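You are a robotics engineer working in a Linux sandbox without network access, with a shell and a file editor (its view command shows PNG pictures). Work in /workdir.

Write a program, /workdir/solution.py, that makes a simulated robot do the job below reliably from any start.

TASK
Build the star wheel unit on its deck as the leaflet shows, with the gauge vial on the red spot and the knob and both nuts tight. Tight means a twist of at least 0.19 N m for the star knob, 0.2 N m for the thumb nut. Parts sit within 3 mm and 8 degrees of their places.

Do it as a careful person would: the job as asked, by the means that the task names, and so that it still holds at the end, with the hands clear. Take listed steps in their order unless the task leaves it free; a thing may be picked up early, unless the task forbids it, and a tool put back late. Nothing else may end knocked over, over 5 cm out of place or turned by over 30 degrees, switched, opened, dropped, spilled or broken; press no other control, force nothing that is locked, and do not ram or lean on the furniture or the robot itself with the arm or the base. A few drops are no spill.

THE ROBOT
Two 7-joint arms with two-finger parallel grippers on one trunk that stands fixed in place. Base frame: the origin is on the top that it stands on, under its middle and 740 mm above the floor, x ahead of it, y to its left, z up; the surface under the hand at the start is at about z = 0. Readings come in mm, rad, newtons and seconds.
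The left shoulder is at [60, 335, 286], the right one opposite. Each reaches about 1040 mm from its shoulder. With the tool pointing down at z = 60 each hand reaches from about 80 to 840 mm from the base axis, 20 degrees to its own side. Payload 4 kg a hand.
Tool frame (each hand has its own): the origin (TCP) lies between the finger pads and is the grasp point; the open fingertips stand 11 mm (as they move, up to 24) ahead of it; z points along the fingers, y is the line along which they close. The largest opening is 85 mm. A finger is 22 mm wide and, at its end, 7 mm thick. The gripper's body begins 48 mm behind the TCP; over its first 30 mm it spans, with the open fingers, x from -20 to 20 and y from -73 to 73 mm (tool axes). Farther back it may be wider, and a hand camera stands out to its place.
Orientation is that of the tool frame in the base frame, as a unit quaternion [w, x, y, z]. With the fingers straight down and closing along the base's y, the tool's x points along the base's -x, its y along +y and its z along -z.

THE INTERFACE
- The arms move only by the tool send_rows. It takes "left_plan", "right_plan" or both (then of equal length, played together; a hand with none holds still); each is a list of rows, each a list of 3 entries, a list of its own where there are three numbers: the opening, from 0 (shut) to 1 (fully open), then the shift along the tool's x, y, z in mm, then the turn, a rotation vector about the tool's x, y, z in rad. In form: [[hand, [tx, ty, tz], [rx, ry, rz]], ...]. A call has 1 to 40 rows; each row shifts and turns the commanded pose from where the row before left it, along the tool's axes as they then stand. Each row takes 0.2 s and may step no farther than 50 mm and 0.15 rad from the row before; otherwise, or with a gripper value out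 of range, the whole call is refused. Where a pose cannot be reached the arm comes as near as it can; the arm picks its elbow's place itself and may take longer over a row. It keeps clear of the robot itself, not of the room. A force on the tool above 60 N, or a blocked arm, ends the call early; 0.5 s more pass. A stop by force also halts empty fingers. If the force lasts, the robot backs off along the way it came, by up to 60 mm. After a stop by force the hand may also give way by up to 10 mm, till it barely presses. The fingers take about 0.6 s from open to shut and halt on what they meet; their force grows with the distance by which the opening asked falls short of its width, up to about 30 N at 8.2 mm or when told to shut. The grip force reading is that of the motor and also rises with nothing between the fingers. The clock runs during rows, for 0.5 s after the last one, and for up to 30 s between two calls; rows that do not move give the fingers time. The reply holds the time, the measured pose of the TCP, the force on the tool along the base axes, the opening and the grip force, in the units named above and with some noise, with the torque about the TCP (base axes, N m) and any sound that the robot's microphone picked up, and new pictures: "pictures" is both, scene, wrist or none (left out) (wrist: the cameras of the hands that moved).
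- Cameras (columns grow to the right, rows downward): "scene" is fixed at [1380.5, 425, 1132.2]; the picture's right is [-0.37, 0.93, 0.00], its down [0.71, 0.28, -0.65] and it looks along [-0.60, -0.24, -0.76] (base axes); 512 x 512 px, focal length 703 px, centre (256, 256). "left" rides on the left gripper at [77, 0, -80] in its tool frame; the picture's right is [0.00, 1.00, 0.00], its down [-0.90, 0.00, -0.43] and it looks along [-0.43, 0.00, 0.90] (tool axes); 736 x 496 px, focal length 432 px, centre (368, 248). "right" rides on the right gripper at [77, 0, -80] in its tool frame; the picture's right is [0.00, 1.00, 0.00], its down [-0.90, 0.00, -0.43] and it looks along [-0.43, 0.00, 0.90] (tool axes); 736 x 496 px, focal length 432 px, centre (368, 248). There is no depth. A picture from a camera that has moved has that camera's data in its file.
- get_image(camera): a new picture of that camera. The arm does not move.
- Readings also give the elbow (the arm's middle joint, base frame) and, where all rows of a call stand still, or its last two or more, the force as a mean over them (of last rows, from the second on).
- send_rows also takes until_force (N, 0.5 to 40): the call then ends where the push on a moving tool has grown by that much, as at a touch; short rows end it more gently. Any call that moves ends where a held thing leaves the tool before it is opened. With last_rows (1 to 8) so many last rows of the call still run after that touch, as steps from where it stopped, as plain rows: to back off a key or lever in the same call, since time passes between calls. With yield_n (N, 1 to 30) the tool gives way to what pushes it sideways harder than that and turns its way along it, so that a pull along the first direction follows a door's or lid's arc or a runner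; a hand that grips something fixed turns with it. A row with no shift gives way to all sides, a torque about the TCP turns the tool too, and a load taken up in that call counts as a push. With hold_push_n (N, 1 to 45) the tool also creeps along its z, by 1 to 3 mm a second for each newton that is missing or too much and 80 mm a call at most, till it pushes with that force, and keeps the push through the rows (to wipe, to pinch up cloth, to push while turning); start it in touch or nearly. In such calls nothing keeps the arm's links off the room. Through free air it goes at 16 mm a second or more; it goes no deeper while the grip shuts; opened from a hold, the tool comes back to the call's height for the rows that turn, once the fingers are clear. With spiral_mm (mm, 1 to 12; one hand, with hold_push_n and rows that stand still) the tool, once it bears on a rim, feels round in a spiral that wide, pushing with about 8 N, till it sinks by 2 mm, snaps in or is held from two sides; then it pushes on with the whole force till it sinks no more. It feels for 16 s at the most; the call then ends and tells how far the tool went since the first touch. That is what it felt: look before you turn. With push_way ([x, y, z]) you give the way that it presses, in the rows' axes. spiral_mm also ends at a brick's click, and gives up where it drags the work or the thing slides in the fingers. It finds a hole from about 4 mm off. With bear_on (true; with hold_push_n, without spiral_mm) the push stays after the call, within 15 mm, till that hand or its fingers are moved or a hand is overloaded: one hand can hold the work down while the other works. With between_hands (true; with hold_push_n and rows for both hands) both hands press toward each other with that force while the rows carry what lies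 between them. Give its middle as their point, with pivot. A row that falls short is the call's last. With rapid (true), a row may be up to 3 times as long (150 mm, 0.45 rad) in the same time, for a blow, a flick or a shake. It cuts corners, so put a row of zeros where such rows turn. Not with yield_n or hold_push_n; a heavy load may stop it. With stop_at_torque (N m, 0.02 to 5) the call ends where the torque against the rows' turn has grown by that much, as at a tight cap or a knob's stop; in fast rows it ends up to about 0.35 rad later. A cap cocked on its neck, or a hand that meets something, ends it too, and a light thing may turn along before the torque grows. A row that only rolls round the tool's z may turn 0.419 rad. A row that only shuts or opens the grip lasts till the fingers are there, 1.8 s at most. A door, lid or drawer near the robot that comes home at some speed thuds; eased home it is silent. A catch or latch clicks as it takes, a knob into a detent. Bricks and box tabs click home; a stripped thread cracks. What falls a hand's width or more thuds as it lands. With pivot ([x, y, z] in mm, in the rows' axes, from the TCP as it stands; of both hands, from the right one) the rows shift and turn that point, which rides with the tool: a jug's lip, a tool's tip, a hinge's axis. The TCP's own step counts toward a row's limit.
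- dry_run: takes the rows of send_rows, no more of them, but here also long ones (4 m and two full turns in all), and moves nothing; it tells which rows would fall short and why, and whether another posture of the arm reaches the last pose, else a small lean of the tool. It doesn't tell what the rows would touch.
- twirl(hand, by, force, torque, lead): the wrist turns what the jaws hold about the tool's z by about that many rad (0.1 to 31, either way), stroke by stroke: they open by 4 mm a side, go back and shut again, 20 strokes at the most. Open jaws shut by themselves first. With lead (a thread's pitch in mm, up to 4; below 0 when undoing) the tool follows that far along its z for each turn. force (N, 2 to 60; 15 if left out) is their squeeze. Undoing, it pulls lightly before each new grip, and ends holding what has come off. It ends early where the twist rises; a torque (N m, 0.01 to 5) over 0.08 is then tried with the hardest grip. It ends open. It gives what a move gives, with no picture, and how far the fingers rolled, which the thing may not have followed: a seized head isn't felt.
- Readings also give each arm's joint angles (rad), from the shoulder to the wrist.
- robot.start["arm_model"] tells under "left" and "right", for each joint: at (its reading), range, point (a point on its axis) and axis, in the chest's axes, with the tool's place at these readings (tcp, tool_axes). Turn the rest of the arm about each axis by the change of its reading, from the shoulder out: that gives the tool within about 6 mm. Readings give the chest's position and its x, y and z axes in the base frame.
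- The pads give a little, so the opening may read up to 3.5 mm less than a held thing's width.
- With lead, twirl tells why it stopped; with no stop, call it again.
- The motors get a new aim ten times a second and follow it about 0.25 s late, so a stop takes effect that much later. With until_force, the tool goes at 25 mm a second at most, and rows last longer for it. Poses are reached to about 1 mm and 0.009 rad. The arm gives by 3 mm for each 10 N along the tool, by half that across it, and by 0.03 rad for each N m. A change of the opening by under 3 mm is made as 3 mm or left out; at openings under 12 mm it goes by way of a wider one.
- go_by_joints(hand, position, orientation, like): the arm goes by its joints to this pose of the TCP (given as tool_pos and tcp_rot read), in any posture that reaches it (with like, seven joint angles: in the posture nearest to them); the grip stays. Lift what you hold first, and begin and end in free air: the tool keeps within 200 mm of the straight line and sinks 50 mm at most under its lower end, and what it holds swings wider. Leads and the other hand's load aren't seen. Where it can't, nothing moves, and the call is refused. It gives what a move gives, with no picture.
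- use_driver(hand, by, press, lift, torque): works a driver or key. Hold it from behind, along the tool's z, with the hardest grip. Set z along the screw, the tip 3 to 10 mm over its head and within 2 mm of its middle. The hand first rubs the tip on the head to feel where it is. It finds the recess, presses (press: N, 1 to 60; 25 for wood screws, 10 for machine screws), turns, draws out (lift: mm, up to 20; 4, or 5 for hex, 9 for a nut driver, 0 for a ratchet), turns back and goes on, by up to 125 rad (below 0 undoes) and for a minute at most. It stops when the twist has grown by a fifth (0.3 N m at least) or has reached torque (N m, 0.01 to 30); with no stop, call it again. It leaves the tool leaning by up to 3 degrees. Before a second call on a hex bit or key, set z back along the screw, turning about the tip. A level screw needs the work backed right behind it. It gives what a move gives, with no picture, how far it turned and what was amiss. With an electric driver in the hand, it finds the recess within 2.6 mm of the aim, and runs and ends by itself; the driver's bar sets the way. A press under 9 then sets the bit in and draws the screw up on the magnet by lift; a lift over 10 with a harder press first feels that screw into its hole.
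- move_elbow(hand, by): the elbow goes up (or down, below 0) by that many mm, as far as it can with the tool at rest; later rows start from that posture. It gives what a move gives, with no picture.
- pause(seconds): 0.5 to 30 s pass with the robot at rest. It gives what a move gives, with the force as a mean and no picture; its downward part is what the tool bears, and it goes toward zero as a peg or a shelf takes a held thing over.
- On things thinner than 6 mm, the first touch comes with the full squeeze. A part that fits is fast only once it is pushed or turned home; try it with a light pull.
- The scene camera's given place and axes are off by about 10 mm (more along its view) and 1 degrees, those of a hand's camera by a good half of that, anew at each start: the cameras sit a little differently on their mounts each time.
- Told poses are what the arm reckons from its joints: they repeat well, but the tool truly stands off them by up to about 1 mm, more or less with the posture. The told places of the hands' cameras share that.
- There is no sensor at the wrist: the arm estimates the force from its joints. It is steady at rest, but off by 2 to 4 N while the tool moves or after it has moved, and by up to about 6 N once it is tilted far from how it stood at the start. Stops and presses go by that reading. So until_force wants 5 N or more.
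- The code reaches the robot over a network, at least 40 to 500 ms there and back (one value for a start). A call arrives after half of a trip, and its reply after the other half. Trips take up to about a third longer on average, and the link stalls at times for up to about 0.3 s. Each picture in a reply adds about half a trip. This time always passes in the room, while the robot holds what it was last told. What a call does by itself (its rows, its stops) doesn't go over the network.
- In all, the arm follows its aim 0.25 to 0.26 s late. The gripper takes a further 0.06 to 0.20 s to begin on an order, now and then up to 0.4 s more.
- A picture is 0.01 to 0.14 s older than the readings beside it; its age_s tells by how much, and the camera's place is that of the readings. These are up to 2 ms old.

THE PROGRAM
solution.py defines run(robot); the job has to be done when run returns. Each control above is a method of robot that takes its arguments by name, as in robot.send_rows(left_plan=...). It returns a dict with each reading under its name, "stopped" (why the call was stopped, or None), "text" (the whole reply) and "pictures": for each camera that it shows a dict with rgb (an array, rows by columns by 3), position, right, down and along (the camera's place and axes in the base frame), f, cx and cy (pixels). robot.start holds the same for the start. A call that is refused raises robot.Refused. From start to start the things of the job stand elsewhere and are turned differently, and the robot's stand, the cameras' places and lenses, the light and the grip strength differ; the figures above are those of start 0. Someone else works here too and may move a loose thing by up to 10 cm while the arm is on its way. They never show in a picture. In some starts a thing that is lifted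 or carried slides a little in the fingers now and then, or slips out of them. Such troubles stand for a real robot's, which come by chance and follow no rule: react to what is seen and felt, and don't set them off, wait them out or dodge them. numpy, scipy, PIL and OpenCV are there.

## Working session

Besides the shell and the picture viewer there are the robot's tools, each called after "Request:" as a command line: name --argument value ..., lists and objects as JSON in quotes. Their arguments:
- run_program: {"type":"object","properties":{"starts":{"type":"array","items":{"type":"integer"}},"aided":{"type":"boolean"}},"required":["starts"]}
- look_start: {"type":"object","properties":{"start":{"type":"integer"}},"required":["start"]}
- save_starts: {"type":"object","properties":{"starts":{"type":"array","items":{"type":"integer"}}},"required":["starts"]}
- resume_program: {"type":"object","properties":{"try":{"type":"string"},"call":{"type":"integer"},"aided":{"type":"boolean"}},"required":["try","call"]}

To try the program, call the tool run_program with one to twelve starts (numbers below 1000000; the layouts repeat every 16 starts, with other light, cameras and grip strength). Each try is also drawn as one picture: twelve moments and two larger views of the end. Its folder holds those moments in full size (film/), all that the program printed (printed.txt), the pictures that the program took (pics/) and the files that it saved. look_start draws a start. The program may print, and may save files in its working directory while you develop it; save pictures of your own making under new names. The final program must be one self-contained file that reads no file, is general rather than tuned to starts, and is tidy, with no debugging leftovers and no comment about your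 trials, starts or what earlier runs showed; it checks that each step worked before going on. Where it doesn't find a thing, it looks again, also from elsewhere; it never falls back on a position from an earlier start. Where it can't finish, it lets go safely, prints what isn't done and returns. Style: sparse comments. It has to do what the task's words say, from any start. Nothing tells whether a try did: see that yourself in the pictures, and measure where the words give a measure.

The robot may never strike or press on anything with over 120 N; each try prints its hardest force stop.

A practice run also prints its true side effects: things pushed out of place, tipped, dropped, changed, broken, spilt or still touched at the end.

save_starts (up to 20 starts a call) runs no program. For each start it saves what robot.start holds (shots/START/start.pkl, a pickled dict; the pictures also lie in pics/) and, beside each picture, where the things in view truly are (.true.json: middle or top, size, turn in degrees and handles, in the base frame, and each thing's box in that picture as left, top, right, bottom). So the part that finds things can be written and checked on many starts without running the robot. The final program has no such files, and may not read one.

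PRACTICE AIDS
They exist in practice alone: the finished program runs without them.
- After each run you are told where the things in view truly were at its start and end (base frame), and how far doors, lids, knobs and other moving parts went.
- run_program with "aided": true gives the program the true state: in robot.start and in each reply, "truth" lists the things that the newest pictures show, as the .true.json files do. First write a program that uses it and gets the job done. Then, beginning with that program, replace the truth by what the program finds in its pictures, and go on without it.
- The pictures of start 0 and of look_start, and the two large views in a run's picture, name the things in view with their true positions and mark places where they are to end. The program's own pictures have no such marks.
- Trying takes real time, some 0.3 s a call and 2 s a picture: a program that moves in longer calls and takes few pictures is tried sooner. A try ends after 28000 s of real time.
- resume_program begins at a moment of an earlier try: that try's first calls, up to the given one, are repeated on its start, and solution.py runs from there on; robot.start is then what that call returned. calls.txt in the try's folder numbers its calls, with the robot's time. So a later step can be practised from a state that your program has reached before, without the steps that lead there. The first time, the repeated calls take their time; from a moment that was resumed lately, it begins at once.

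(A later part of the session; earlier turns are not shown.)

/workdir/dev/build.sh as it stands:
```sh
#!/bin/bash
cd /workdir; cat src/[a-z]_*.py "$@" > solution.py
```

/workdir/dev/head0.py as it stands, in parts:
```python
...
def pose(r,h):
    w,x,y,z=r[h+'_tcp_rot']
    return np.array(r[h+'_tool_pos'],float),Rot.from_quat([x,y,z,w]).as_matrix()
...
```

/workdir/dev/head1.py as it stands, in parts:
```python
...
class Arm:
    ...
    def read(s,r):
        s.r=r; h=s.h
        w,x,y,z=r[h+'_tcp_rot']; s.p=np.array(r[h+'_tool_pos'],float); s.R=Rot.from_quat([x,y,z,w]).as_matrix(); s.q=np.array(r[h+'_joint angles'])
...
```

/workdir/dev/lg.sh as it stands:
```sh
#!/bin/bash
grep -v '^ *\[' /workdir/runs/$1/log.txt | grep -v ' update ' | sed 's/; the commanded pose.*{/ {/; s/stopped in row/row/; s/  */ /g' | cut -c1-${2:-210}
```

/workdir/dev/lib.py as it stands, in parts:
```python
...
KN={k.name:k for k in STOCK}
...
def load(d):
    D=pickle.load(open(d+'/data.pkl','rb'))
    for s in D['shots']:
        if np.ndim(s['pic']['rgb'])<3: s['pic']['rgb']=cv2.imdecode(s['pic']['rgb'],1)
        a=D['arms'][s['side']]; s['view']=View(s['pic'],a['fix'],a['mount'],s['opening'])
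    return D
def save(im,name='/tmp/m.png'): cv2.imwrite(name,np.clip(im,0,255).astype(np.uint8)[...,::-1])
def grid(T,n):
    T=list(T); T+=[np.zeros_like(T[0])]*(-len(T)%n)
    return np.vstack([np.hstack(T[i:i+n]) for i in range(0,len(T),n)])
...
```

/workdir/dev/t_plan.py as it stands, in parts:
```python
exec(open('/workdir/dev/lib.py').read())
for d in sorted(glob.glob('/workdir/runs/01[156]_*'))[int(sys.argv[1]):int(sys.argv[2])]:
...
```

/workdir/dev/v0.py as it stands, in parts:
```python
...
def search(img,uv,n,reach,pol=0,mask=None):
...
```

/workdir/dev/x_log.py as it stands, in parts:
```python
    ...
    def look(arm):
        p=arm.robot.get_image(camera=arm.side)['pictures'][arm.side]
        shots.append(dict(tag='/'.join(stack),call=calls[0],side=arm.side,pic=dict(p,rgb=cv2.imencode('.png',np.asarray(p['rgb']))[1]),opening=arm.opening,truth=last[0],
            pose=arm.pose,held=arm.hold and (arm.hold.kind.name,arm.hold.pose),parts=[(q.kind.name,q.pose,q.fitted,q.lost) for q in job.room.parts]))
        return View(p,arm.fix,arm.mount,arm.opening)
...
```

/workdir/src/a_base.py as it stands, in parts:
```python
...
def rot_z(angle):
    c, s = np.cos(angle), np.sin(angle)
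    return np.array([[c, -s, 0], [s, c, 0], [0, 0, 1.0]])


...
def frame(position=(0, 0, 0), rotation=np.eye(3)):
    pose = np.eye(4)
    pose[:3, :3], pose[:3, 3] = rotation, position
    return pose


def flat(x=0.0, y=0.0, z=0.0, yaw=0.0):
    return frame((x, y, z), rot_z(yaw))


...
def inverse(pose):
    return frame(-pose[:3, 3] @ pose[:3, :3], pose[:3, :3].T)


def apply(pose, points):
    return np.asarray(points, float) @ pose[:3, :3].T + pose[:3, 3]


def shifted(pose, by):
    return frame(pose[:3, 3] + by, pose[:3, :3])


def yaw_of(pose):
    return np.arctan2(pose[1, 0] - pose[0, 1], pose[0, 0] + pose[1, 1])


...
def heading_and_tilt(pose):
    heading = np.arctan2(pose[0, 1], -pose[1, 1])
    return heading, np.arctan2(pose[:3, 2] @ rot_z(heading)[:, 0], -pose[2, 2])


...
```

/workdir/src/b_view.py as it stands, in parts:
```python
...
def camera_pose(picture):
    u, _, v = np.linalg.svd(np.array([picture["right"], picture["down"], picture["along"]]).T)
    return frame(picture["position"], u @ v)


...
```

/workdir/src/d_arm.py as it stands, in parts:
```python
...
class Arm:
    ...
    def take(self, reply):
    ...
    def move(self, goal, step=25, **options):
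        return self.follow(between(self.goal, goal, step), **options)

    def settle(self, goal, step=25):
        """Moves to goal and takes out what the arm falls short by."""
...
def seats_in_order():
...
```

```bash
cd /workdir; for r in runs/017* runs/023*; do echo == $r; grep -E ' lower ' $r/log.txt | sed 's/  */ /g' | sed -E 's/seat\[[^]]*\]//; s/open.*f \[/f [/; s/change.*\] at/at/' | cut -c1-170; done | grep -E '==|thumb|1[0-9][0-9]\.[0-9]+ ?\] TRUE|7[0-9]\.[0-9]+ ?\] TRUE|6[5-9]\.[0-9]+ ?\] TRUE' | head -70; python - <<'E'
import glob,re
for r in sorted(glob.glob('/workdir/runs/017*')+glob.glob('/workdir/runs/023*')):
    out=[];n=0;name=''
    for l in open(r+'/log.txt'):
        m=re.search(r'fetch (left|right) (.*?) head',l)
        if m: name=m.group(2).split()[-1]+m.group(1)[0];n=0
        if 'check_hold' in l: n+=1
        if re.search(r' lower ',l): out.append('%s:%d'%(name,n))
    print(r[-11:],' '.join(out))
E
```

```text
== runs/017_start32
 381.7 #187 lower left  [599.46 -2.6 58.24] -> f [-5.3 5.3 2.9] at [599.95 -2.16 68.85] TRUE [600.0, 0.0, 69.0] yaw -1.0 tilt 0
 563.6 #322 lower right  [527.84 74.52 46.45] -> f [0.9 1.2 0.6] at [527.73 74.41 66.92] TRUE [528.0, 75.0, 66.0] yaw 63.0 tilt 0
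 903.8 #414 lower right  [527.84 74.52 46.45] -> f [-0.2 0.7 0.5] at [528.99 74.81 71.47] TRUE [528.0, 75.0, 59.0] yaw 41.0 tilt 0
== runs/017_start33
 347.9 #192 lower right  [551.33 1.07 58.15] -> f [-2.4 -2. 5.1] at [551.1 0.08 68.86] TRUE [550.0, 0.0, 69.0] yaw -90.0 tilt 0
 499.6 #304 lower left  [478.69 75.44 45.95] -> f [-2.8 -1.4 0.7] at [478.79 75.62 71.12] TRUE [480.0, 75.0, 71.0] yaw 117.0 tilt 0
 760.4 #367 lower left  [623.18 75.51 45.95] -> f [-1.1 -0.9 -1. ] at [622.62 75.21 70.02] TRUE [623.0, 75.0, 70.0] yaw -73.0 tilt 1
1189.6 #542 lower left  [550.97 0.66 89.95] -> f [-1.6 -2.1 0.3] at [549.28 0.16 113.54] TRUE [550.0, 0.0, 114.0] yaw 85.0 tilt 0
== runs/017_start40
 328.4 #159 lower left  [349.91 50.32 57.73] -> f [ 1.9 -0.9 1.8] at [350.65 49.64 68.41] TRUE [350.0, 50.0, 69.0] yaw 90.0 tilt 0
 484.4 #268 lower left  [275.2 -22.03 45.73] -> f [1. 0.1 1. ] at [275.52 -22.5 65.69] TRUE [275.0, -22.0, 66.0] yaw 115.0 tilt 0
 813.7 #344 lower right  [275.88 123.14 46.2 ] -> f [ 1.6 -0.5 1. ] at [275.39 123.54 67.04] TRUE [275.0, 122.0, 66.0] yaw -48.0 tilt 0
1202.0 #475 lower right  [350.69 50.9 90.2 ] -> f [-0.9 -1.5 2.4] at [350.23 50.35 113.32] TRUE [350.0, 50.0, 114.0] yaw -71.0 tilt 0
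== runs/017_start47
 307.8 #160 lower left  [350.94 50.7 57.55] -> f [-2.6 1.4 3.2] at [349.04 49.63 67.97] TRUE [350.0, 50.0, 69.0] yaw 89.0 tilt 0
== runs/023_start48
 359.2 #209 lower left  [598.59 0.69 57.94] -> f [ 1.9 -3.5 3.2] at [599.81 -0.17 67.88] TRUE [600.0, 0.0, 69.0] yaw 179.0 tilt 0
== runs/023_start49
 357.1 #200 lower left  [549.86 0.96 57.57] -> f [-3.3 0.6 3.8] at [548.61 0.61 67.97] TRUE [550.0, 0.0, 69.0] yaw 90.0 tilt 0
 508.2 #317 lower left  [477.58 75.73 45.57] -> f [-0.6 -0.3 1.7] at [478.25 76.1 71.5 ] TRUE [479.0, 78.0, 71.0] yaw -73.0 tilt 1
== runs/023_start51
 360.6 #211 lower left  [499.49 -0.98 57.54] -> f [3.8 1.3 2.5] at [500.46 -0.09 67.74] TRUE [500.0, 0.0, 69.0] yaw 180.0 tilt 0
 520.4 #340 lower left  [427.22 73.8 45.54] -> f [ 0.6 -1.6 0.4] at [426.47 73.33 72.09] TRUE [425.0, 73.0, 71.0] yaw -55.0 tilt 0
 806.2 #407 lower left  [571.7 73.86 45.54] -> f [ 0.4 -0.1 0. ] at [571.47 73.75 71.86] TRUE [570.0, 74.0, 71.0] yaw -127.0 tilt 0
== runs/023_start57
 368.1 #197 lower left  [601.06 0.48 57.12] -> f [-2.9 -1.1 3.7] at [599.92 -1.32 67.56] TRUE [600.0, 0.0, 69.0] yaw -180.0 tilt 0
 565.6 #335 lower left  [528.93 75.4 45.12] -> f [0.1 0.8 0.7] at [529.34 75.69 71.5 ] TRUE [530.0, 77.0, 71.0] yaw -119.0 tilt 0
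== runs/023_start62
 314.9 #187 lower left  [601.33 -0.49 57.37] -> f [1. 1.2 4.2] at [601.01 -0.56 67.22] TRUE [600.0, 0.0, 69.0] yaw 90.0 tilt 0
 655.6 #496 lower !! the thumb nut is off the wrist's axis
 688.1 #526 lower !! the thumb nut is off the wrist's axis
 716.8 #552 lower !! the thumb nut is off the wrist's axis
 749.3 #582 lower !! the thumb nut is off the wrist's axis
 782.5 #613 lower !! the thumb nut is off the wrist's axis
 815.2 #644 lower !! the thumb nut is off the wrist's axis
 841.7 #667 lower !! the thumb nut is off the wrist's axis
 879.3 #703 lower left  [529.15 74.38 45.37] -> f [ 1.4 1.7 -1.2] at [528.65 75.05 69.16] TRUE [529.0, 74.0, 70.0] yaw 34.0 tilt 1
== runs/023_start63
 352.8 #207 lower left  [351.08 49.37 57.68] -> f [-2.4 1.5 -0.6] at [349.94 50.4 69.47] TRUE [350.0, 50.0, 70.0] yaw 90.0 tilt 2
 512.6 #325 lower left  [276.38 -22.99 45.68] -> f [ 0.2 -0.9 0.6] at [276.29 -22.97 70.54] TRUE [276.0, -23.0, 71.0] yaw 137.0 tilt 0
 866.6 #432 lower right  [275.81 122.33 45.99] -> f [-0.4 -0.3 1.4] at [275.35 122.64 66.47] TRUE [275.0, 122.0, 66.0] yaw -23.0 tilt 0
1327.5 #621 lower left  [351.08 49.37 89.68] -> f [ 0.2 -0.9 0.9] at [350.73 49.99 114.3 ] TRUE [350.0, 50.0, 114.0] yaw -161.0 tilt 0
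017_start32 collarr:1 wheell:1 spacerr:1 wheell:1 sleever:1 sleevel:2 guidel:2 nutr:1 nutr:1
017_start33 collarr:1 wheell:1 spacerr:1 wheelr:1 wheelr:1 sleevel:1 sleevel:1 guider:1 nutl:1 nutl:1 viall:1 discl:3 knobl:1
017_start40 collarr:1 wheelr:1 spacerr:1 wheell:1 sleevel:1 sleevel:1 guidel:1 nutl:1 nutr:1 viall:1 discl:1 knobr:1
017_start47 collarr:1 wheelr:1 spacerl:1 wheell:1 sleevel:1 sleevel:1 guider:1
023_start48 collarr:1 wheell:1 spacerl:1 wheell:1
023_start49 collarr:1 wheell:1 spacerr:1 wheell:1 sleevel:2 sleevel:1 guidel:1 nutl:1
023_start51 collarr:1 wheell:1 spacerl:1 wheell:1 sleevel:2 sleevel:2 guidel:1 nutl:1 nutl:1
023_start57 collarl:1 wheell:1 spacerl:1 wheell:1 sleevel:3 sleevel:1 guidel:2 nutl:1
023_start62 collarl:2 wheell:1 spacerl:1 wheell:1 sleevel:14 sleevel:15 sleevel:3 sleevel:4 guidel:6 nutl:1 nutl:2 nutl:1 nutl:2 nutl:1 nutl:2 nutl:1 nutl:2 nutl:1 nutl:2 nutl:1 nutl:2 nutl:1 nutl:2 nutl:1
023_start63 collarr:1 wheelr:1 spacerl:1 wheell:1 sleevel:1 sleevel:1 guider:1 nutl:1 nutr:1 viall:1 discr:1 knobl:1 knobl:1
```

```bash
cd /workdir; dev/lg.sh 023_start63 200 | grep -A22 'choose.*knob' | tail -22; cat > /tmp/a.py <<'E'
exec(open('/workdir/dev/lib.py').read())
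D=load('/workdir/runs/023_start62')
T=[]
seen=set()
for s in D['shots']:
    if 'check_hold' in s['tag'] and s['held'][0] not in seen:
        seen.add(s['held'][0]); im=s['pic']['rgb'][100:496,168:568].copy(); cv2.putText(im,'%s %d'%(s['held'][0],s['call']),(5,20),0,.6,(255,0,0),1); T.append(im)
D=load('/workdir/runs/023_start63')
for s in D['shots']:
    if 'check_hold' in s['tag'] and s['held'][0] not in seen:
        seen.add(s['held'][0]); im=s['pic']['rgb'][100:496,168:568].copy(); cv2.putText(im,'%s %d'%(s['held'][0],s['call']),(5,20),0,.6,(255,0,0),1); T.append(im)
save(grid(T,4))
E
python /tmp/a.py
```

```text
1290.0 #587 fetch left star knob head -1.92 tilt 0.26 spare 16 cost 0.48 RELAY -> open 46.0 grip 23 f [-0.7 -1.4 -0.8] change [0. 0. 0.] [0. 0. 0.] at [ 272.03 -386.13 54.02] TRUE [271.0, -386.0, 54.0
1293.9 #589 check_hold left seat[ 20. 240. -12.] [ 331.43 -190.66 -0.32] -> open 46.0 grip 23 f [ 0. -0.7 -1.5] change [-0.04 0.05 0.06] [0.07 0.04 0. ] at [ 331.25 -190.52 39.09] TRUE [331.0, -191.0,
1299.5 #594 lower left seat[ 20. 240. -12.] [ 331.43 -190.66 -0.32] -> open 46.0 grip 22 f [-0.7 1.1 4.6] change [-0.04 0.05 0.06] [0.07 0.04 0. ] at [ 332.43 -190.86 14.19] TRUE [332.0, -191.0, 14.0]
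1303.1 #597 choose -> left star knob head -1.02 tilt 0.00 spare 16 cost 0.00 
1304.4 #599 close_look left star knob [ 334.24 -191.57 13.65] 95 TRUE [333.0, -191.0, 14.0] yaw -175.0 tilt 0 -> 2.95 
1308.0 #604 close_look left star knob [ 334.01 -191.65 13.63] 95 TRUE [333.0, -191.0, 14.0] yaw -175.0 tilt 0 -> 0.24 
1320.2 #616 fetch left star knob head -1.02 tilt 0.00 spare 16 cost 0.00 -> open 46.0 grip 24 f [-0.5 -0.9 -1.9] change [0. 0. 0.] [0. 0. 0.] at [ 333.42 -191.29 54.52] TRUE [333.0, -192.0, 55.0] yaw 
1324.3 #618 check_hold left seat[ 0. 0. 78.] [351.08 49.37 89.68] -> open 46.0 grip 22 f [ 0.2 -0.6 -0.2] change [-0.04 0.04 -0.01] [0.01 0.03 0.12] at [350.83 48.49 123.3 ] TRUE [351.0, 48.0, 123.0] 
1327.5 #621 STOP send_rows row 3 (left hand): the force on the tool changed by as much as was asked {'until_force': 8}
1327.5 #621 lower left seat[ 0. 0. 78.] [351.08 49.37 89.68] -> open 46.0 grip 22 f [ 0.2 -0.9 0.9] change [-0.04 0.04 -0.01] [0.01 0.03 0.12] at [350.73 49.99 114.3 ] TRUE [350.0, 50.0, 114.0] yaw -1
1362.3 #623 twirl 7 0.28 6.999 4 False
1364.8 #626 height_over_seat left star knob [351.08 49.37 103.68] 119 TRUE [350.0, 50.0, 112.0] yaw 158.0 tilt 0 -> 6.83 
1433.9 #631 twirl 31 0.28 16.406 6 False
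1438.8 #634 height_over_seat left star knob [351.08 49.37 103.68] 155 TRUE [350.0, 50.0, 108.0] yaw -64.0 tilt 0 -> 2.89 
1511.3 #636 twirl 31 0.28 13.945 7 True
1513.6 #639 height_over_seat left star knob [351.08 49.37 103.68] 167 TRUE [350.0, 50.0, 105.0] yaw -155.0 tilt 0 -> -0.37 
1530.6 #644 twirl 6 0.5 0.017 2 True
1532.6 #647 height_over_seat left star knob [351.08 49.37 103.68] -148 TRUE [350.0, 50.0, 105.0] yaw -161.0 tilt 0 -> -0.45 
1547.8 #652 twirl 1.5 0.24 0.0 2 True
1549.6 #655 height_over_seat left star knob [351.08 49.37 103.68] -144 TRUE [350.0, 50.0, 105.0] yaw -158.0 tilt 0 -> -0.33 
1550.6 #656 tighten left star knob [351.08 49.37 103.68] -144 TRUE [350.0, 50.0, 105.0] yaw -158.0 tilt 0 -> 
1552.8 #659 confirm left star knob [351.08 49.37 103.68] -145 TRUE [350.0, 50.0, 105.0] yaw -158.0 tilt 0 -> 
```

View /tmp/m.png

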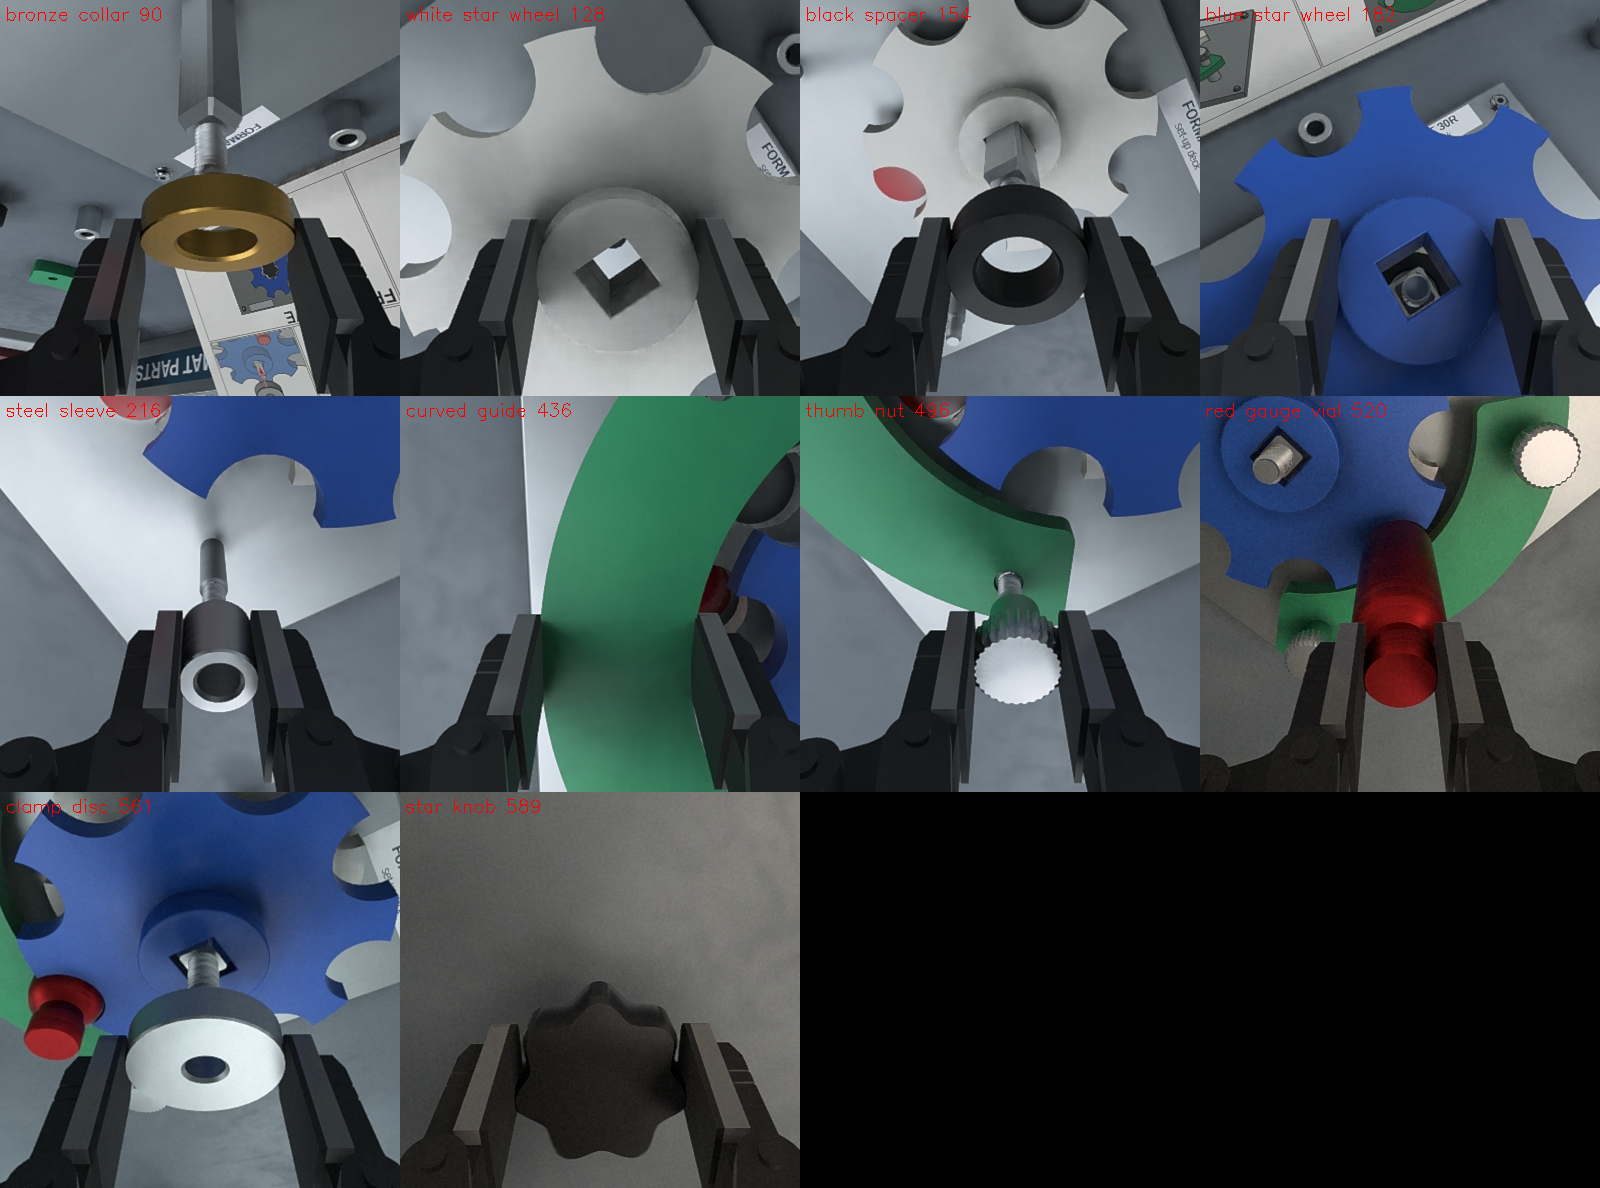

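```bash
cd /workdir; cat > dev/x_spiral.py <<'E'
RESUME=('023_start49',314)
def DEV_RUN(job):
    arm=job.active; D=pickle.load(open('/workdir/runs/%s/data.pkl'%RESUME[0],'rb')); s=[s for s in D['shots'] if s['call']<=RESUME[1]][-1]
    held=s['held'][1]; arm.grip=0; arm.mount=D['arms'][arm.side]['mount']
    seat=seats_in_order()[6][0]; tgt=arm.deck@seat.pose; tgt=frame(tgt[:3,3],(arm.pose@held)[:3,:3]); tgt=flat(*tgt[:3,3],yaw_of(tgt))
    def tr():
        return [(t['centre'],t['tilt']) for t in arm.reply.get('truth',[]) if t['name']=='thumb nut' and t['centre'][2]>30]
    for z in (20,30,40):
        arm.settle(shifted(tgt,UP*(12+z))@inverse(held)); arm.look()
    for dx,dy in ((0,0),(1.5,0),(-3,-3),(-1,-6),(2,-3),(-4,0)):
        arm.settle(shifted(tgt,(dx,dy,16))@inverse(held))
        arm.move(shifted(tgt,(dx,dy,3))@inverse(held),4,until_force=6)
        LOG('touch',dx,dy,(arm.pose@held)[:3,3]-tgt[:3,3],arm.force,tr())
        r=arm.take(job.robot.send_rows(**{arm.side+'_plan':[[0.0,[0,0,0],[0,0,0]]]*3},hold_push_n=8,spiral_mm=5)); arm.goal=arm.pose
        LOG('spiral',(arm.pose@held)[:3,3]-tgt[:3,3],arm.force,tr(),r['stopped'],[l for l in r['text'].split('\n') if not l.startswith(('left','right','time','chest'))][:4],[k for k in r if not k.startswith(('left','right'))])
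        arm.move(shifted(arm.pose,UP*12),3); arm.look()
        LOG('up',(arm.pose@held)[:3,3]-tgt[:3,3],arm.force,tr())
E
dev/build.sh dev/x_log.py dev/x_spiral.py
```

```text
(no output)
```

Request:
resume_program --try "023_start49" --call 314 --aided true

```text
start 49: the program ran to its end; ended at 615 s after 59 calls; force stops 0; side effects: star nut0 is still touched; picture: runs/024_start49/film.png
truly, at the start (base frame, mm): bronze collar middle [510.0, 202.0, 5.0], turned -87.0 degrees; white star wheel middle [804.0, 127.0, 11.0], turned 154.0 degrees; black spacer middle [283.0, 251.0, 7.0], turned -42.0 degrees; blue star wheel middle [835.0, -46.0, 11.0], turned 174.0 degrees; curved guide middle [237.0, -125.0, 6.0], turned -173.0 degrees; red gauge vial middle [656.0, 199.0, 39.0], turned 145.0 degrees; clamp disc middle [532.0, -132.0, 5.0], turned 71.0 degrees; steel sleeve middle [560.0, 184.0, 11.0], turned 75.0 degrees; steel sleeve middle [259.0, -220.0, 11.0], turned 34.0 degrees; star knob middle [305.0, 19.0, 14.0], turned 54.0 degrees; thumb nut middle [405.0, -37.0, 13.0], turned -44.0 degrees; thumb nut middle [177.0, -18.0, 13.0], turned 76.0 degrees; leaflet middle [610.0, -290.0, 133.0], turned 179.0 degrees
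truly, at the end (base frame, mm): white star wheel middle [550.0, 0.0, 33.0], turned 180.0 degrees; blue star wheel middle [550.0, 0.0, 69.0], turned 90.0 degrees; curved guide middle [550.0, 83.0, 40.0], turned -180.0 degrees; red gauge vial middle [656.0, 199.0, 39.0], turned 145.0 degrees; clamp disc middle [532.0, -132.0, 5.0], turned 71.0 degrees; star knob middle [305.0, 19.0, 14.0], turned 54.0 degrees; thumb nut middle [478.0, 75.0, 78.0], turned -75.0 degrees; leaflet middle [610.0, -290.0, 133.0], turned 179.0 degrees
time 615.1 calls 373 real 87
```

```bash
cd /workdir; cut -c1-520 runs/024_start49/log.txt
```

```text
 519.2 #331  STOP send_rows stopped in row 3 (left hand): the force on the tool changed by as much as was asked; the commanded pose now lies on the row's line, as far along as the tool got {'until_force': 6}
 519.2 #331  touch 0 0 [ 0.99  0.41 12.97] [-0.7  0.8  0.4] [([479.0, 78.0, 71.0], 1)]
 529.0 #332  STOP send_rows stopped in row 3 (left hand): it sank and bears again, or is held from two sides; the commanded pose is now the measured one {'hold_push_n': 8, 'spiral_mm': 5}
 529.0 #332  spiral [-0.52 -2.27  8.46] [0.18 0.33 7.37] [([478.0, 75.0, 66.0], 0)] stopped in row 3 (left hand): it sank and bears again, or is held from two sides; the commanded pose is now the measured one ['the left tool went since the first touch: [-1.9, -2.6, -4.6]', 'stopped in row 3 (left hand): it sank and bears again, or is held from two sides; the commanded pose is now the measured one'] ['stopped', 'text', 'time_s', 'the left tool went since the first touch', 'chest position', 'chest axes', 'stopped in 
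 530.5 #334  up [-0.17 -2.76 20.37] [-0.6  0.1 -2. ] [([478.0, 75.0, 78.0], 0)]
 534.8 #338  STOP send_rows stopped in row 3 (left hand): the force on the tool changed by as much as was asked; the commanded pose now lies on the row's line, as far along as the tool got {'until_force': 6}
 534.8 #338  touch 1.5 0 [ 1.99  0.03 13.18] [ 0.7  0.3 -0.2] [([480.0, 77.0, 71.0], 1)]
 543.8 #339  STOP send_rows stopped in row 3 (left hand): it sank and bears again, or is held from two sides; the commanded pose is now the measured one {'hold_push_n': 8, 'spiral_mm': 5}
 543.8 #339  spiral [-1.05 -2.28  8.49] [-0.67 -0.31  8.5 ] [([478.0, 75.0, 66.0], 0)] stopped in row 3 (left hand): it sank and bears again, or is held from two sides; the commanded pose is now the measured one ['the left tool went since the first touch: [-2.8, -2.2, -4.5]', 'stopped in row 3 (left hand): it sank and bears again, or is held from two sides; the commanded pose is now the measured one'] ['stopped', 'text', 'time_s', 'the left tool went since the first touch', 'chest position', 'chest axes', 'stopped 
 545.3 #341  up [-0.95 -2.38 20.39] [ 0.3  0.3 -3.3] [([478.0, 75.0, 78.0], 0)]
 550.5 #346  STOP send_rows stopped in row 3 (left hand): the force on the tool changed by as much as was asked; the commanded pose now lies on the row's line, as far along as the tool got {'until_force': 6}
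 550.5 #346  touch -3 -3 [-3.82 -3.86 13.39] [-1.5  0.2 -1. ] [([475.0, 73.0, 71.0], 0)]
 561.1 #347  STOP send_rows stopped in row 3 (left hand): it sank and bears again, or is held from two sides; the commanded pose is now the measured one {'hold_push_n': 8, 'spiral_mm': 5}
 561.1 #347  spiral [-1.03 -2.32  8.29] [0.84 0.21 6.36] [([478.0, 75.0, 66.0], 0)] stopped in row 3 (left hand): it sank and bears again, or is held from two sides; the commanded pose is now the measured one ['the left tool went since the first touch: [2.7, 1.8, -4.9]', 'stopped in row 3 (left hand): it sank and bears again, or is held from two sides; the commanded pose is now the measured one'] ['stopped', 'text', 'time_s', 'the left tool went since the first touch', 'chest position', 'chest axes', 'stopped in ro
 562.6 #349  up [-0.83 -1.72 20.09] [ 0.7  0.5 -2.6] [([478.0, 76.0, 78.0], 0)]
 567.8 #354  STOP send_rows stopped in row 3 (left hand): the force on the tool changed by as much as was asked; the commanded pose now lies on the row's line, as far along as the tool got {'until_force': 6}
 567.8 #354  touch -1 -6 [-1.3  -5.44 13.08] [ 0.6 -1.1  0.4] [([477.0, 72.0, 71.0], 1)]
 577.9 #355  STOP send_rows stopped in row 3 (left hand): it sank and bears again, or is held from two sides; the commanded pose is now the measured one {'hold_push_n': 8, 'spiral_mm': 5}
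 577.9 #355  spiral [-1.   -2.09  7.98] [-0.88 -0.18  6.89] [([478.0, 75.0, 66.0], 0)] stopped in row 3 (left hand): it sank and bears again, or is held from two sides; the commanded pose is now the measured one ['the left tool went since the first touch: [0.0, 3.6, -4.9]', 'stopped in row 3 (left hand): it sank and bears again, or is held from two sides; the commanded pose is now the measured one'] ['stopped', 'text', 'time_s', 'the left tool went since the first touch', 'chest position', 'chest axes', 'stopped in
 579.4 #357  up [-1.4  -1.59 20.18] [-0.3 -1.2 -1.8] [([477.0, 76.0, 79.0], 0)]
 584.5 #362  STOP send_rows stopped in row 3 (left hand): the force on the tool changed by as much as was asked; the commanded pose now lies on the row's line, as far along as the tool got {'until_force': 6}
 584.5 #362  touch 2 -3 [ 2.2  -3.19 12.98] [ 1.4 -0.1  0.3] [([481.0, 74.0, 71.0], 0)]
 594.1 #363  STOP send_rows stopped in row 3 (left hand): it sank and bears again, or is held from two sides; the commanded pose is now the measured one {'hold_push_n': 8, 'spiral_mm': 5}
 594.1 #363  spiral [-0.84 -2.04  8.17] [-0.39  0.12  6.31] [([478.0, 75.0, 66.0], 0)] stopped in row 3 (left hand): it sank and bears again, or is held from two sides; the commanded pose is now the measured one ['the left tool went since the first touch: [-3.5, 1.3, -4.8]', 'stopped in row 3 (left hand): it sank and bears again, or is held from two sides; the commanded pose is now the measured one'] ['stopped', 'text', 'time_s', 'the left tool went since the first touch', 'chest position', 'chest axes', 'stopped i
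 595.6 #365  up [-0.84 -1.84 20.57] [ 0.3 -1.4 -2.4] [([478.0, 75.0, 79.0], 0)]
 600.8 #370  STOP send_rows stopped in row 3 (left hand): the force on the tool changed by as much as was asked; the commanded pose now lies on the row's line, as far along as the tool got {'until_force': 6}
 600.8 #370  touch -4 0 [-4.57 -0.28 13.08] [ 0.3 -0.1  1.5] [([474.0, 77.0, 71.0], 1)]
 613.7 #371  STOP send_rows stopped in row 3 (left hand): it sank and bears again, or is held from two sides; the commanded pose is now the measured one {'hold_push_n': 8, 'spiral_mm': 5}
 613.7 #371  spiral [-1.01 -1.92  8.06] [0.29 0.54 6.82] [([478.0, 75.0, 66.0], 0)] stopped in row 3 (left hand): it sank and bears again, or is held from two sides; the commanded pose is now the measured one ['the left tool went since the first touch: [2.8, -1.9, -5.0]', 'stopped in row 3 (left hand): it sank and bears again, or is held from two sides; the commanded pose is now the measured one'] ['stopped', 'text', 'time_s', 'the left tool went since the first touch', 'chest position', 'chest axes', 'stopped in r
 615.1 #373  up [-1.14 -1.94 20.36] [ 1.  -1.1 -4.3] [([478.0, 75.0, 79.0], 0)]
```

```bash
cd /workdir; cat > /tmp/a.py <<'E'
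exec(open('/workdir/dev/lib.py').read())
for r in sorted(glob.glob('/workdir/runs/023*')):
    D=pickle.load(open(r+'/data.pkl','rb')); print(r)
    for side in('left','right'):
        a=D['arms'][side]; M=np.array([inverse(s['pose'])@camera_pose(s['pic']) for s in D['shots'] if s['side']==side])
        print(' ',side,'mount',a['mount'][:3,3],'sd',M[:,:3,3].std(0),'fix',a['fix'][:3,3],np.degrees(Rotation.from_matrix(a['fix'][:3,:3]).as_rotvec()),'deck',a['deck'][:3,3],'%.2f'%np.degrees(yaw_of(a['deck'])), 'f',D['shots'][-1]['pic']['f'])
    prev=None
    for s in D['shots']:
        if s['held'] and 'check_hold' in s['tag'] and s['held'][1] is not prev and (prev is None or s['held'][0]!=pn):
            k=KN[s['held'][0]]; h=s['held'][1]; m=apply(h,(k.grip_x,0,k.grip_z)); hd,tl=heading_and_tilt(s['pose'])
            mid=apply(s['pose']@h,(82.5 if k is GUIDE else 0,0,k.height/2)); t=min([np.array(t['centre']) for t in s['truth'] if t['name']==k.name] or [mid],key=lambda c:np.linalg.norm(c-mid))
            print('    %-16s %-5s in tool %s head %5.2f tilt %5.2f err(heading axes) %s'%(k.name,s['side'],m,hd,tl,(mid-t)@rot_z(hd)))
            pn=s['held'][0]; prev=h
E
python /tmp/a.py
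```

```text
/workdir/runs/023_start48
  left mount [ 77.06   0.71 -79.44] sd [0.31 0.46 0.3 ] fix [  3.51  -4.26 -12.84] [0.33 0.08 0.15] deck [598.59   0.69  11.94] 90.03 f 432.0
  right mount [ 76.5  -0.2 -80. ] sd [0.21 0.21 0.19] fix [-6.43  0.27  9.31] [0.08 0.53 0.32] deck [599.85   0.21  12.41] 90.07 f 432.0
    bronze collar    right in tool [-9.63 -0.07 23.08] head -1.04 tilt  0.50 err(heading axes) [-0.55 -0.11  2.83]
    white star wheel left  in tool [-9.19  0.87 23.67] head  0.57 tilt  0.50 err(heading axes) [-0.81 -0.14 -0.99]
    black spacer     left  in tool [-0.64  0.74 22.12] head -0.52 tilt -0.00 err(heading axes) [-1.16 -1.44 -1.62]
    blue star wheel  left  in tool [-8.79  0.93 23.32] head  0.96 tilt  0.50 err(heading axes) [-0.12 -0.52  0.11]
/workdir/runs/023_start49
  left mount [ 76.8   1.2 -79.6] sd [0.53 0.46 0.3 ] fix [ 0.42 -2.55 -7.16] [ 0.22  0.08 -0.13] deck [549.86   0.96  11.57] 90.03 f 432.0
  right mount [ 76.84   0.25 -80.05] sd [0.26 0.34 0.25] fix [-4.19  0.54 -7.96] [-0.31  0.31  0.47] deck [550.65   0.31  12.63] 89.92 f 432.0
    bronze collar    right in tool [-9.84  0.42 23.75] head -1.04 tilt  0.49 err(heading axes) [-0.04 -0.04  0.11]
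    white star wheel left  in tool [-4.68  1.46 23.78] head -0.08 tilt  0.25 err(heading axes) [-0.64 -1.37 -0.21]
    black spacer     right in tool [-0.39  0.59 23.5 ] head  0.53 tilt -0.00 err(heading axes) [ 0.63 -0.64  0.2 ]
    blue star wheel  left  in tool [-9.07  1.46 22.78] head -1.91 tilt  0.49 err(heading axes) [ 0.08 -1.26 -0.87]
    steel sleeve     left  in tool [ 1.06  1.47 23.62] head -0.53 tilt -0.00 err(heading axes) [-0.12 -1.74 -1.42]
    curved guide     left  in tool [-0.41  1.22 22.02] head -0.00 tilt  0.01 err(heading axes) [-0.45 -1.63 -0.38]
    thumb nut        left  in tool [-0.2   1.62 24.16] head -0.53 tilt -0.00 err(heading axes) [ 0.58 -1.94  0.55]
/workdir/runs/023_start51
  left mount [ 77.3  -1.  -79.5] sd [0.46 0.62 0.27] fix [ 1.85 -5.39 -6.81] [-0.38 -0.55  0.28] deck [499.49  -0.98  11.54] 90.02 f 432.0
  right mount [ 77.    0.  -80.1] sd [0.23 0.24 0.24] fix [0.55 1.86 3.43] [-0.11 -0.16 -0.25] deck [499.69  -0.99  12.73] 90.01 f 432.0
    bronze collar    right in tool [-9.03 -0.02 23.36] head -0.79 tilt  0.50 err(heading axes) [ 0.07 -0.81 -0.94]
    white star wheel left  in tool [ 0.67 -1.09 22.51] head -0.46 tilt -0.00 err(heading axes) [-0.98  1.24 -0.39]
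    black spacer     left  in tool [ 0.38 -1.14 22.87] head -0.53 tilt  0.01 err(heading axes) [1.95 1.17 1.14]
    blue star wheel  left  in tool [-9.09 -0.99 23.37] head -1.36 tilt  0.50 err(heading axes) [ 0.77  1.1  -0.86]
    steel sleeve     left  in tool [-0.34 -1.05 24.5 ] head -0.53 tilt -0.00 err(heading axes) [ 0.04  1.21 -1.28]
    curved guide     left  in tool [ 4.54 -0.59 24.62] head  3.14 tilt -0.26 err(heading axes) [1.42 0.5  1.41]
    thumb nut        left  in tool [ 0.62 -1.06 23.37] head -0.52 tilt -0.01 err(heading axes) [0.96 1.31 1.02]
/workdir/runs/023_start57
  left mount [ 76.14   0.79 -79.45] sd [0.68 0.49 0.36] fix [ 2.76  3.49 -6.08] [-0.51  0.41 -0.82] deck [601.06   0.48  11.12] 89.92 f 432.0
  right mount [ 76.6    0.21 -80.3 ] sd [0.24 0.35 0.26] fix [  0.93  -7.68 -10.6 ] [0.19 0.25 0.14] deck [600.33   0.29  12.2 ] 89.95 f 432.0
    bronze collar    left  in tool [ 8.46  1.19 23.29] head  0.78 tilt -0.50 err(heading axes) [-0.39 -0.97 -1.09]
    white star wheel left  in tool [-1.26  1.1  22.17] head -0.37 tilt -0.00 err(heading axes) [-0.55 -1.09 -0.57]
    black spacer     left  in tool [-0.43  1.19 22.76] head -0.53 tilt  0.00 err(heading axes) [ 0.42 -1.18  0.34]
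    blue star wheel  left  in tool [-9.66  1.12 21.85] head -0.03 tilt  0.50 err(heading axes) [ 0.31 -1.76 -1.62]
    steel sleeve     left  in tool [-1.41  1.13 24.1 ] head -0.52 tilt -0.00 err(heading axes) [ 0.42 -1.29 -0.71]
    curved guide     left  in tool [-0.75  0.99 22.29] head -0.00 tilt  0.01 err(heading axes) [-0.81 -1.6  -0.87]
    thumb nut        left  in tool [-0.51  1.24 23.99] head -0.52 tilt -0.00 err(heading axes) [ 1.06 -1.43  0.51]
/workdir/runs/023_start62
  left mount [ 75.64  -0.35 -79.45] sd [0.52 0.52 0.28] fix [-4.01 -1.44  4.02] [ 0.21 -0.26  0.32] deck [601.33  -0.49  11.37] 89.95 f 432.0
  right mount [ 76.7  -0.2 -80.2] sd [0.25 0.23 0.18] fix [-5.08  6.29 -3.47] [ 0.26 -0.06  0.21] deck [599.79  -0.41  12.49] 89.99 f 432.0
    bronze collar    left  in tool [ 8.21 -0.58 23.02] head  0.79 tilt -0.51 err(heading axes) [2.34 0.25 1.98]
    white star wheel left  in tool [-7.36 -0.52 23.24] head -0.62 tilt  0.26 err(heading axes) [-0.67  0.18 -0.55]
    black spacer     left  in tool [-0.7  -0.45 22.72] head -0.53 tilt  0.00 err(heading axes) [0.82 0.38 0.08]
    blue star wheel  left  in tool [-12.58  -0.5   22.2 ] head -2.12 tilt  0.85 err(heading axes) [ 0.15  0.34 -1.34]
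    steel sleeve     left  in tool [-1.58 -0.35 24.28] head -0.52 tilt -0.01 err(heading axes) [-2.98  0.83 -3.76]
    curved guide     left  in tool [-5.39 -0.9  24.41] head -0.01 tilt  0.26 err(heading axes) [-0.25  0.91 -1.04]
    thumb nut        left  in tool [-1.96 -0.68 23.87] head -0.53 tilt -0.00 err(heading axes) [1.32 0.71 2.43]
/workdir/runs/023_start63
  left mount [ 76.    -0.25 -79.5 ] sd [0.42 0.43 0.25] fix [-1.77 -5.47  2.76] [0.04 0.69 0.23] deck [351.08  49.37  11.68] -179.92 f 432.0
  right mount [ 76.64  -0.24 -79.85] sd [0.2  0.22 0.21] fix [-1.04 -7.22  6.67] [0.48 0.04 0.31] deck [350.57  50.04  11.99] 179.96 f 432.0
    bronze collar    right in tool [ 9.39 -0.02 23.12] head  1.05 tilt -0.50 err(heading axes) [-0.23  0.1  -0.58]
    white star wheel right in tool [-5.18 -0.18 23.5 ] head -0.24 tilt  0.26 err(heading axes) [-0.16  0.2  -0.34]
    black spacer     left  in tool [-1.57 -0.54 23.06] head -0.79 tilt  0.01 err(heading axes) [-0.23  1.06 -0.98]
    blue star wheel  left  in tool [-1.88 -0.59 21.73] head -0.69 tilt -0.00 err(heading axes) [-1.15  0.25 -0.13]
    steel sleeve     left  in tool [-1.58 -0.62 24.15] head -1.83 tilt -0.00 err(heading axes) [0.07 0.8  0.25]
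    curved guide     right in tool [-0.51 -0.5  23.34] head  1.56 tilt -0.00 err(heading axes) [0.9  0.07 1.59]
    thumb nut        left  in tool [-0.7  -0.4  23.59] head -1.05 tilt  0.00 err(heading axes) [-0.07  0.11  0.51]
    red gauge vial   left  in tool [-1.16 -0.65 23.5 ] head -0.77 tilt  0.01 err(heading axes) [-0.77  0.13  0.18]
    clamp disc       right in tool [ 4.82 -0.04 24.18] head  1.05 tilt -0.26 err(heading axes) [ 0.53 -0.29 -1.1 ]
    star knob        left  in tool [-5.67 -0.65 23.51] head -1.05 tilt  0.26 err(heading axes) [-0.3   0.51  0.03]
```

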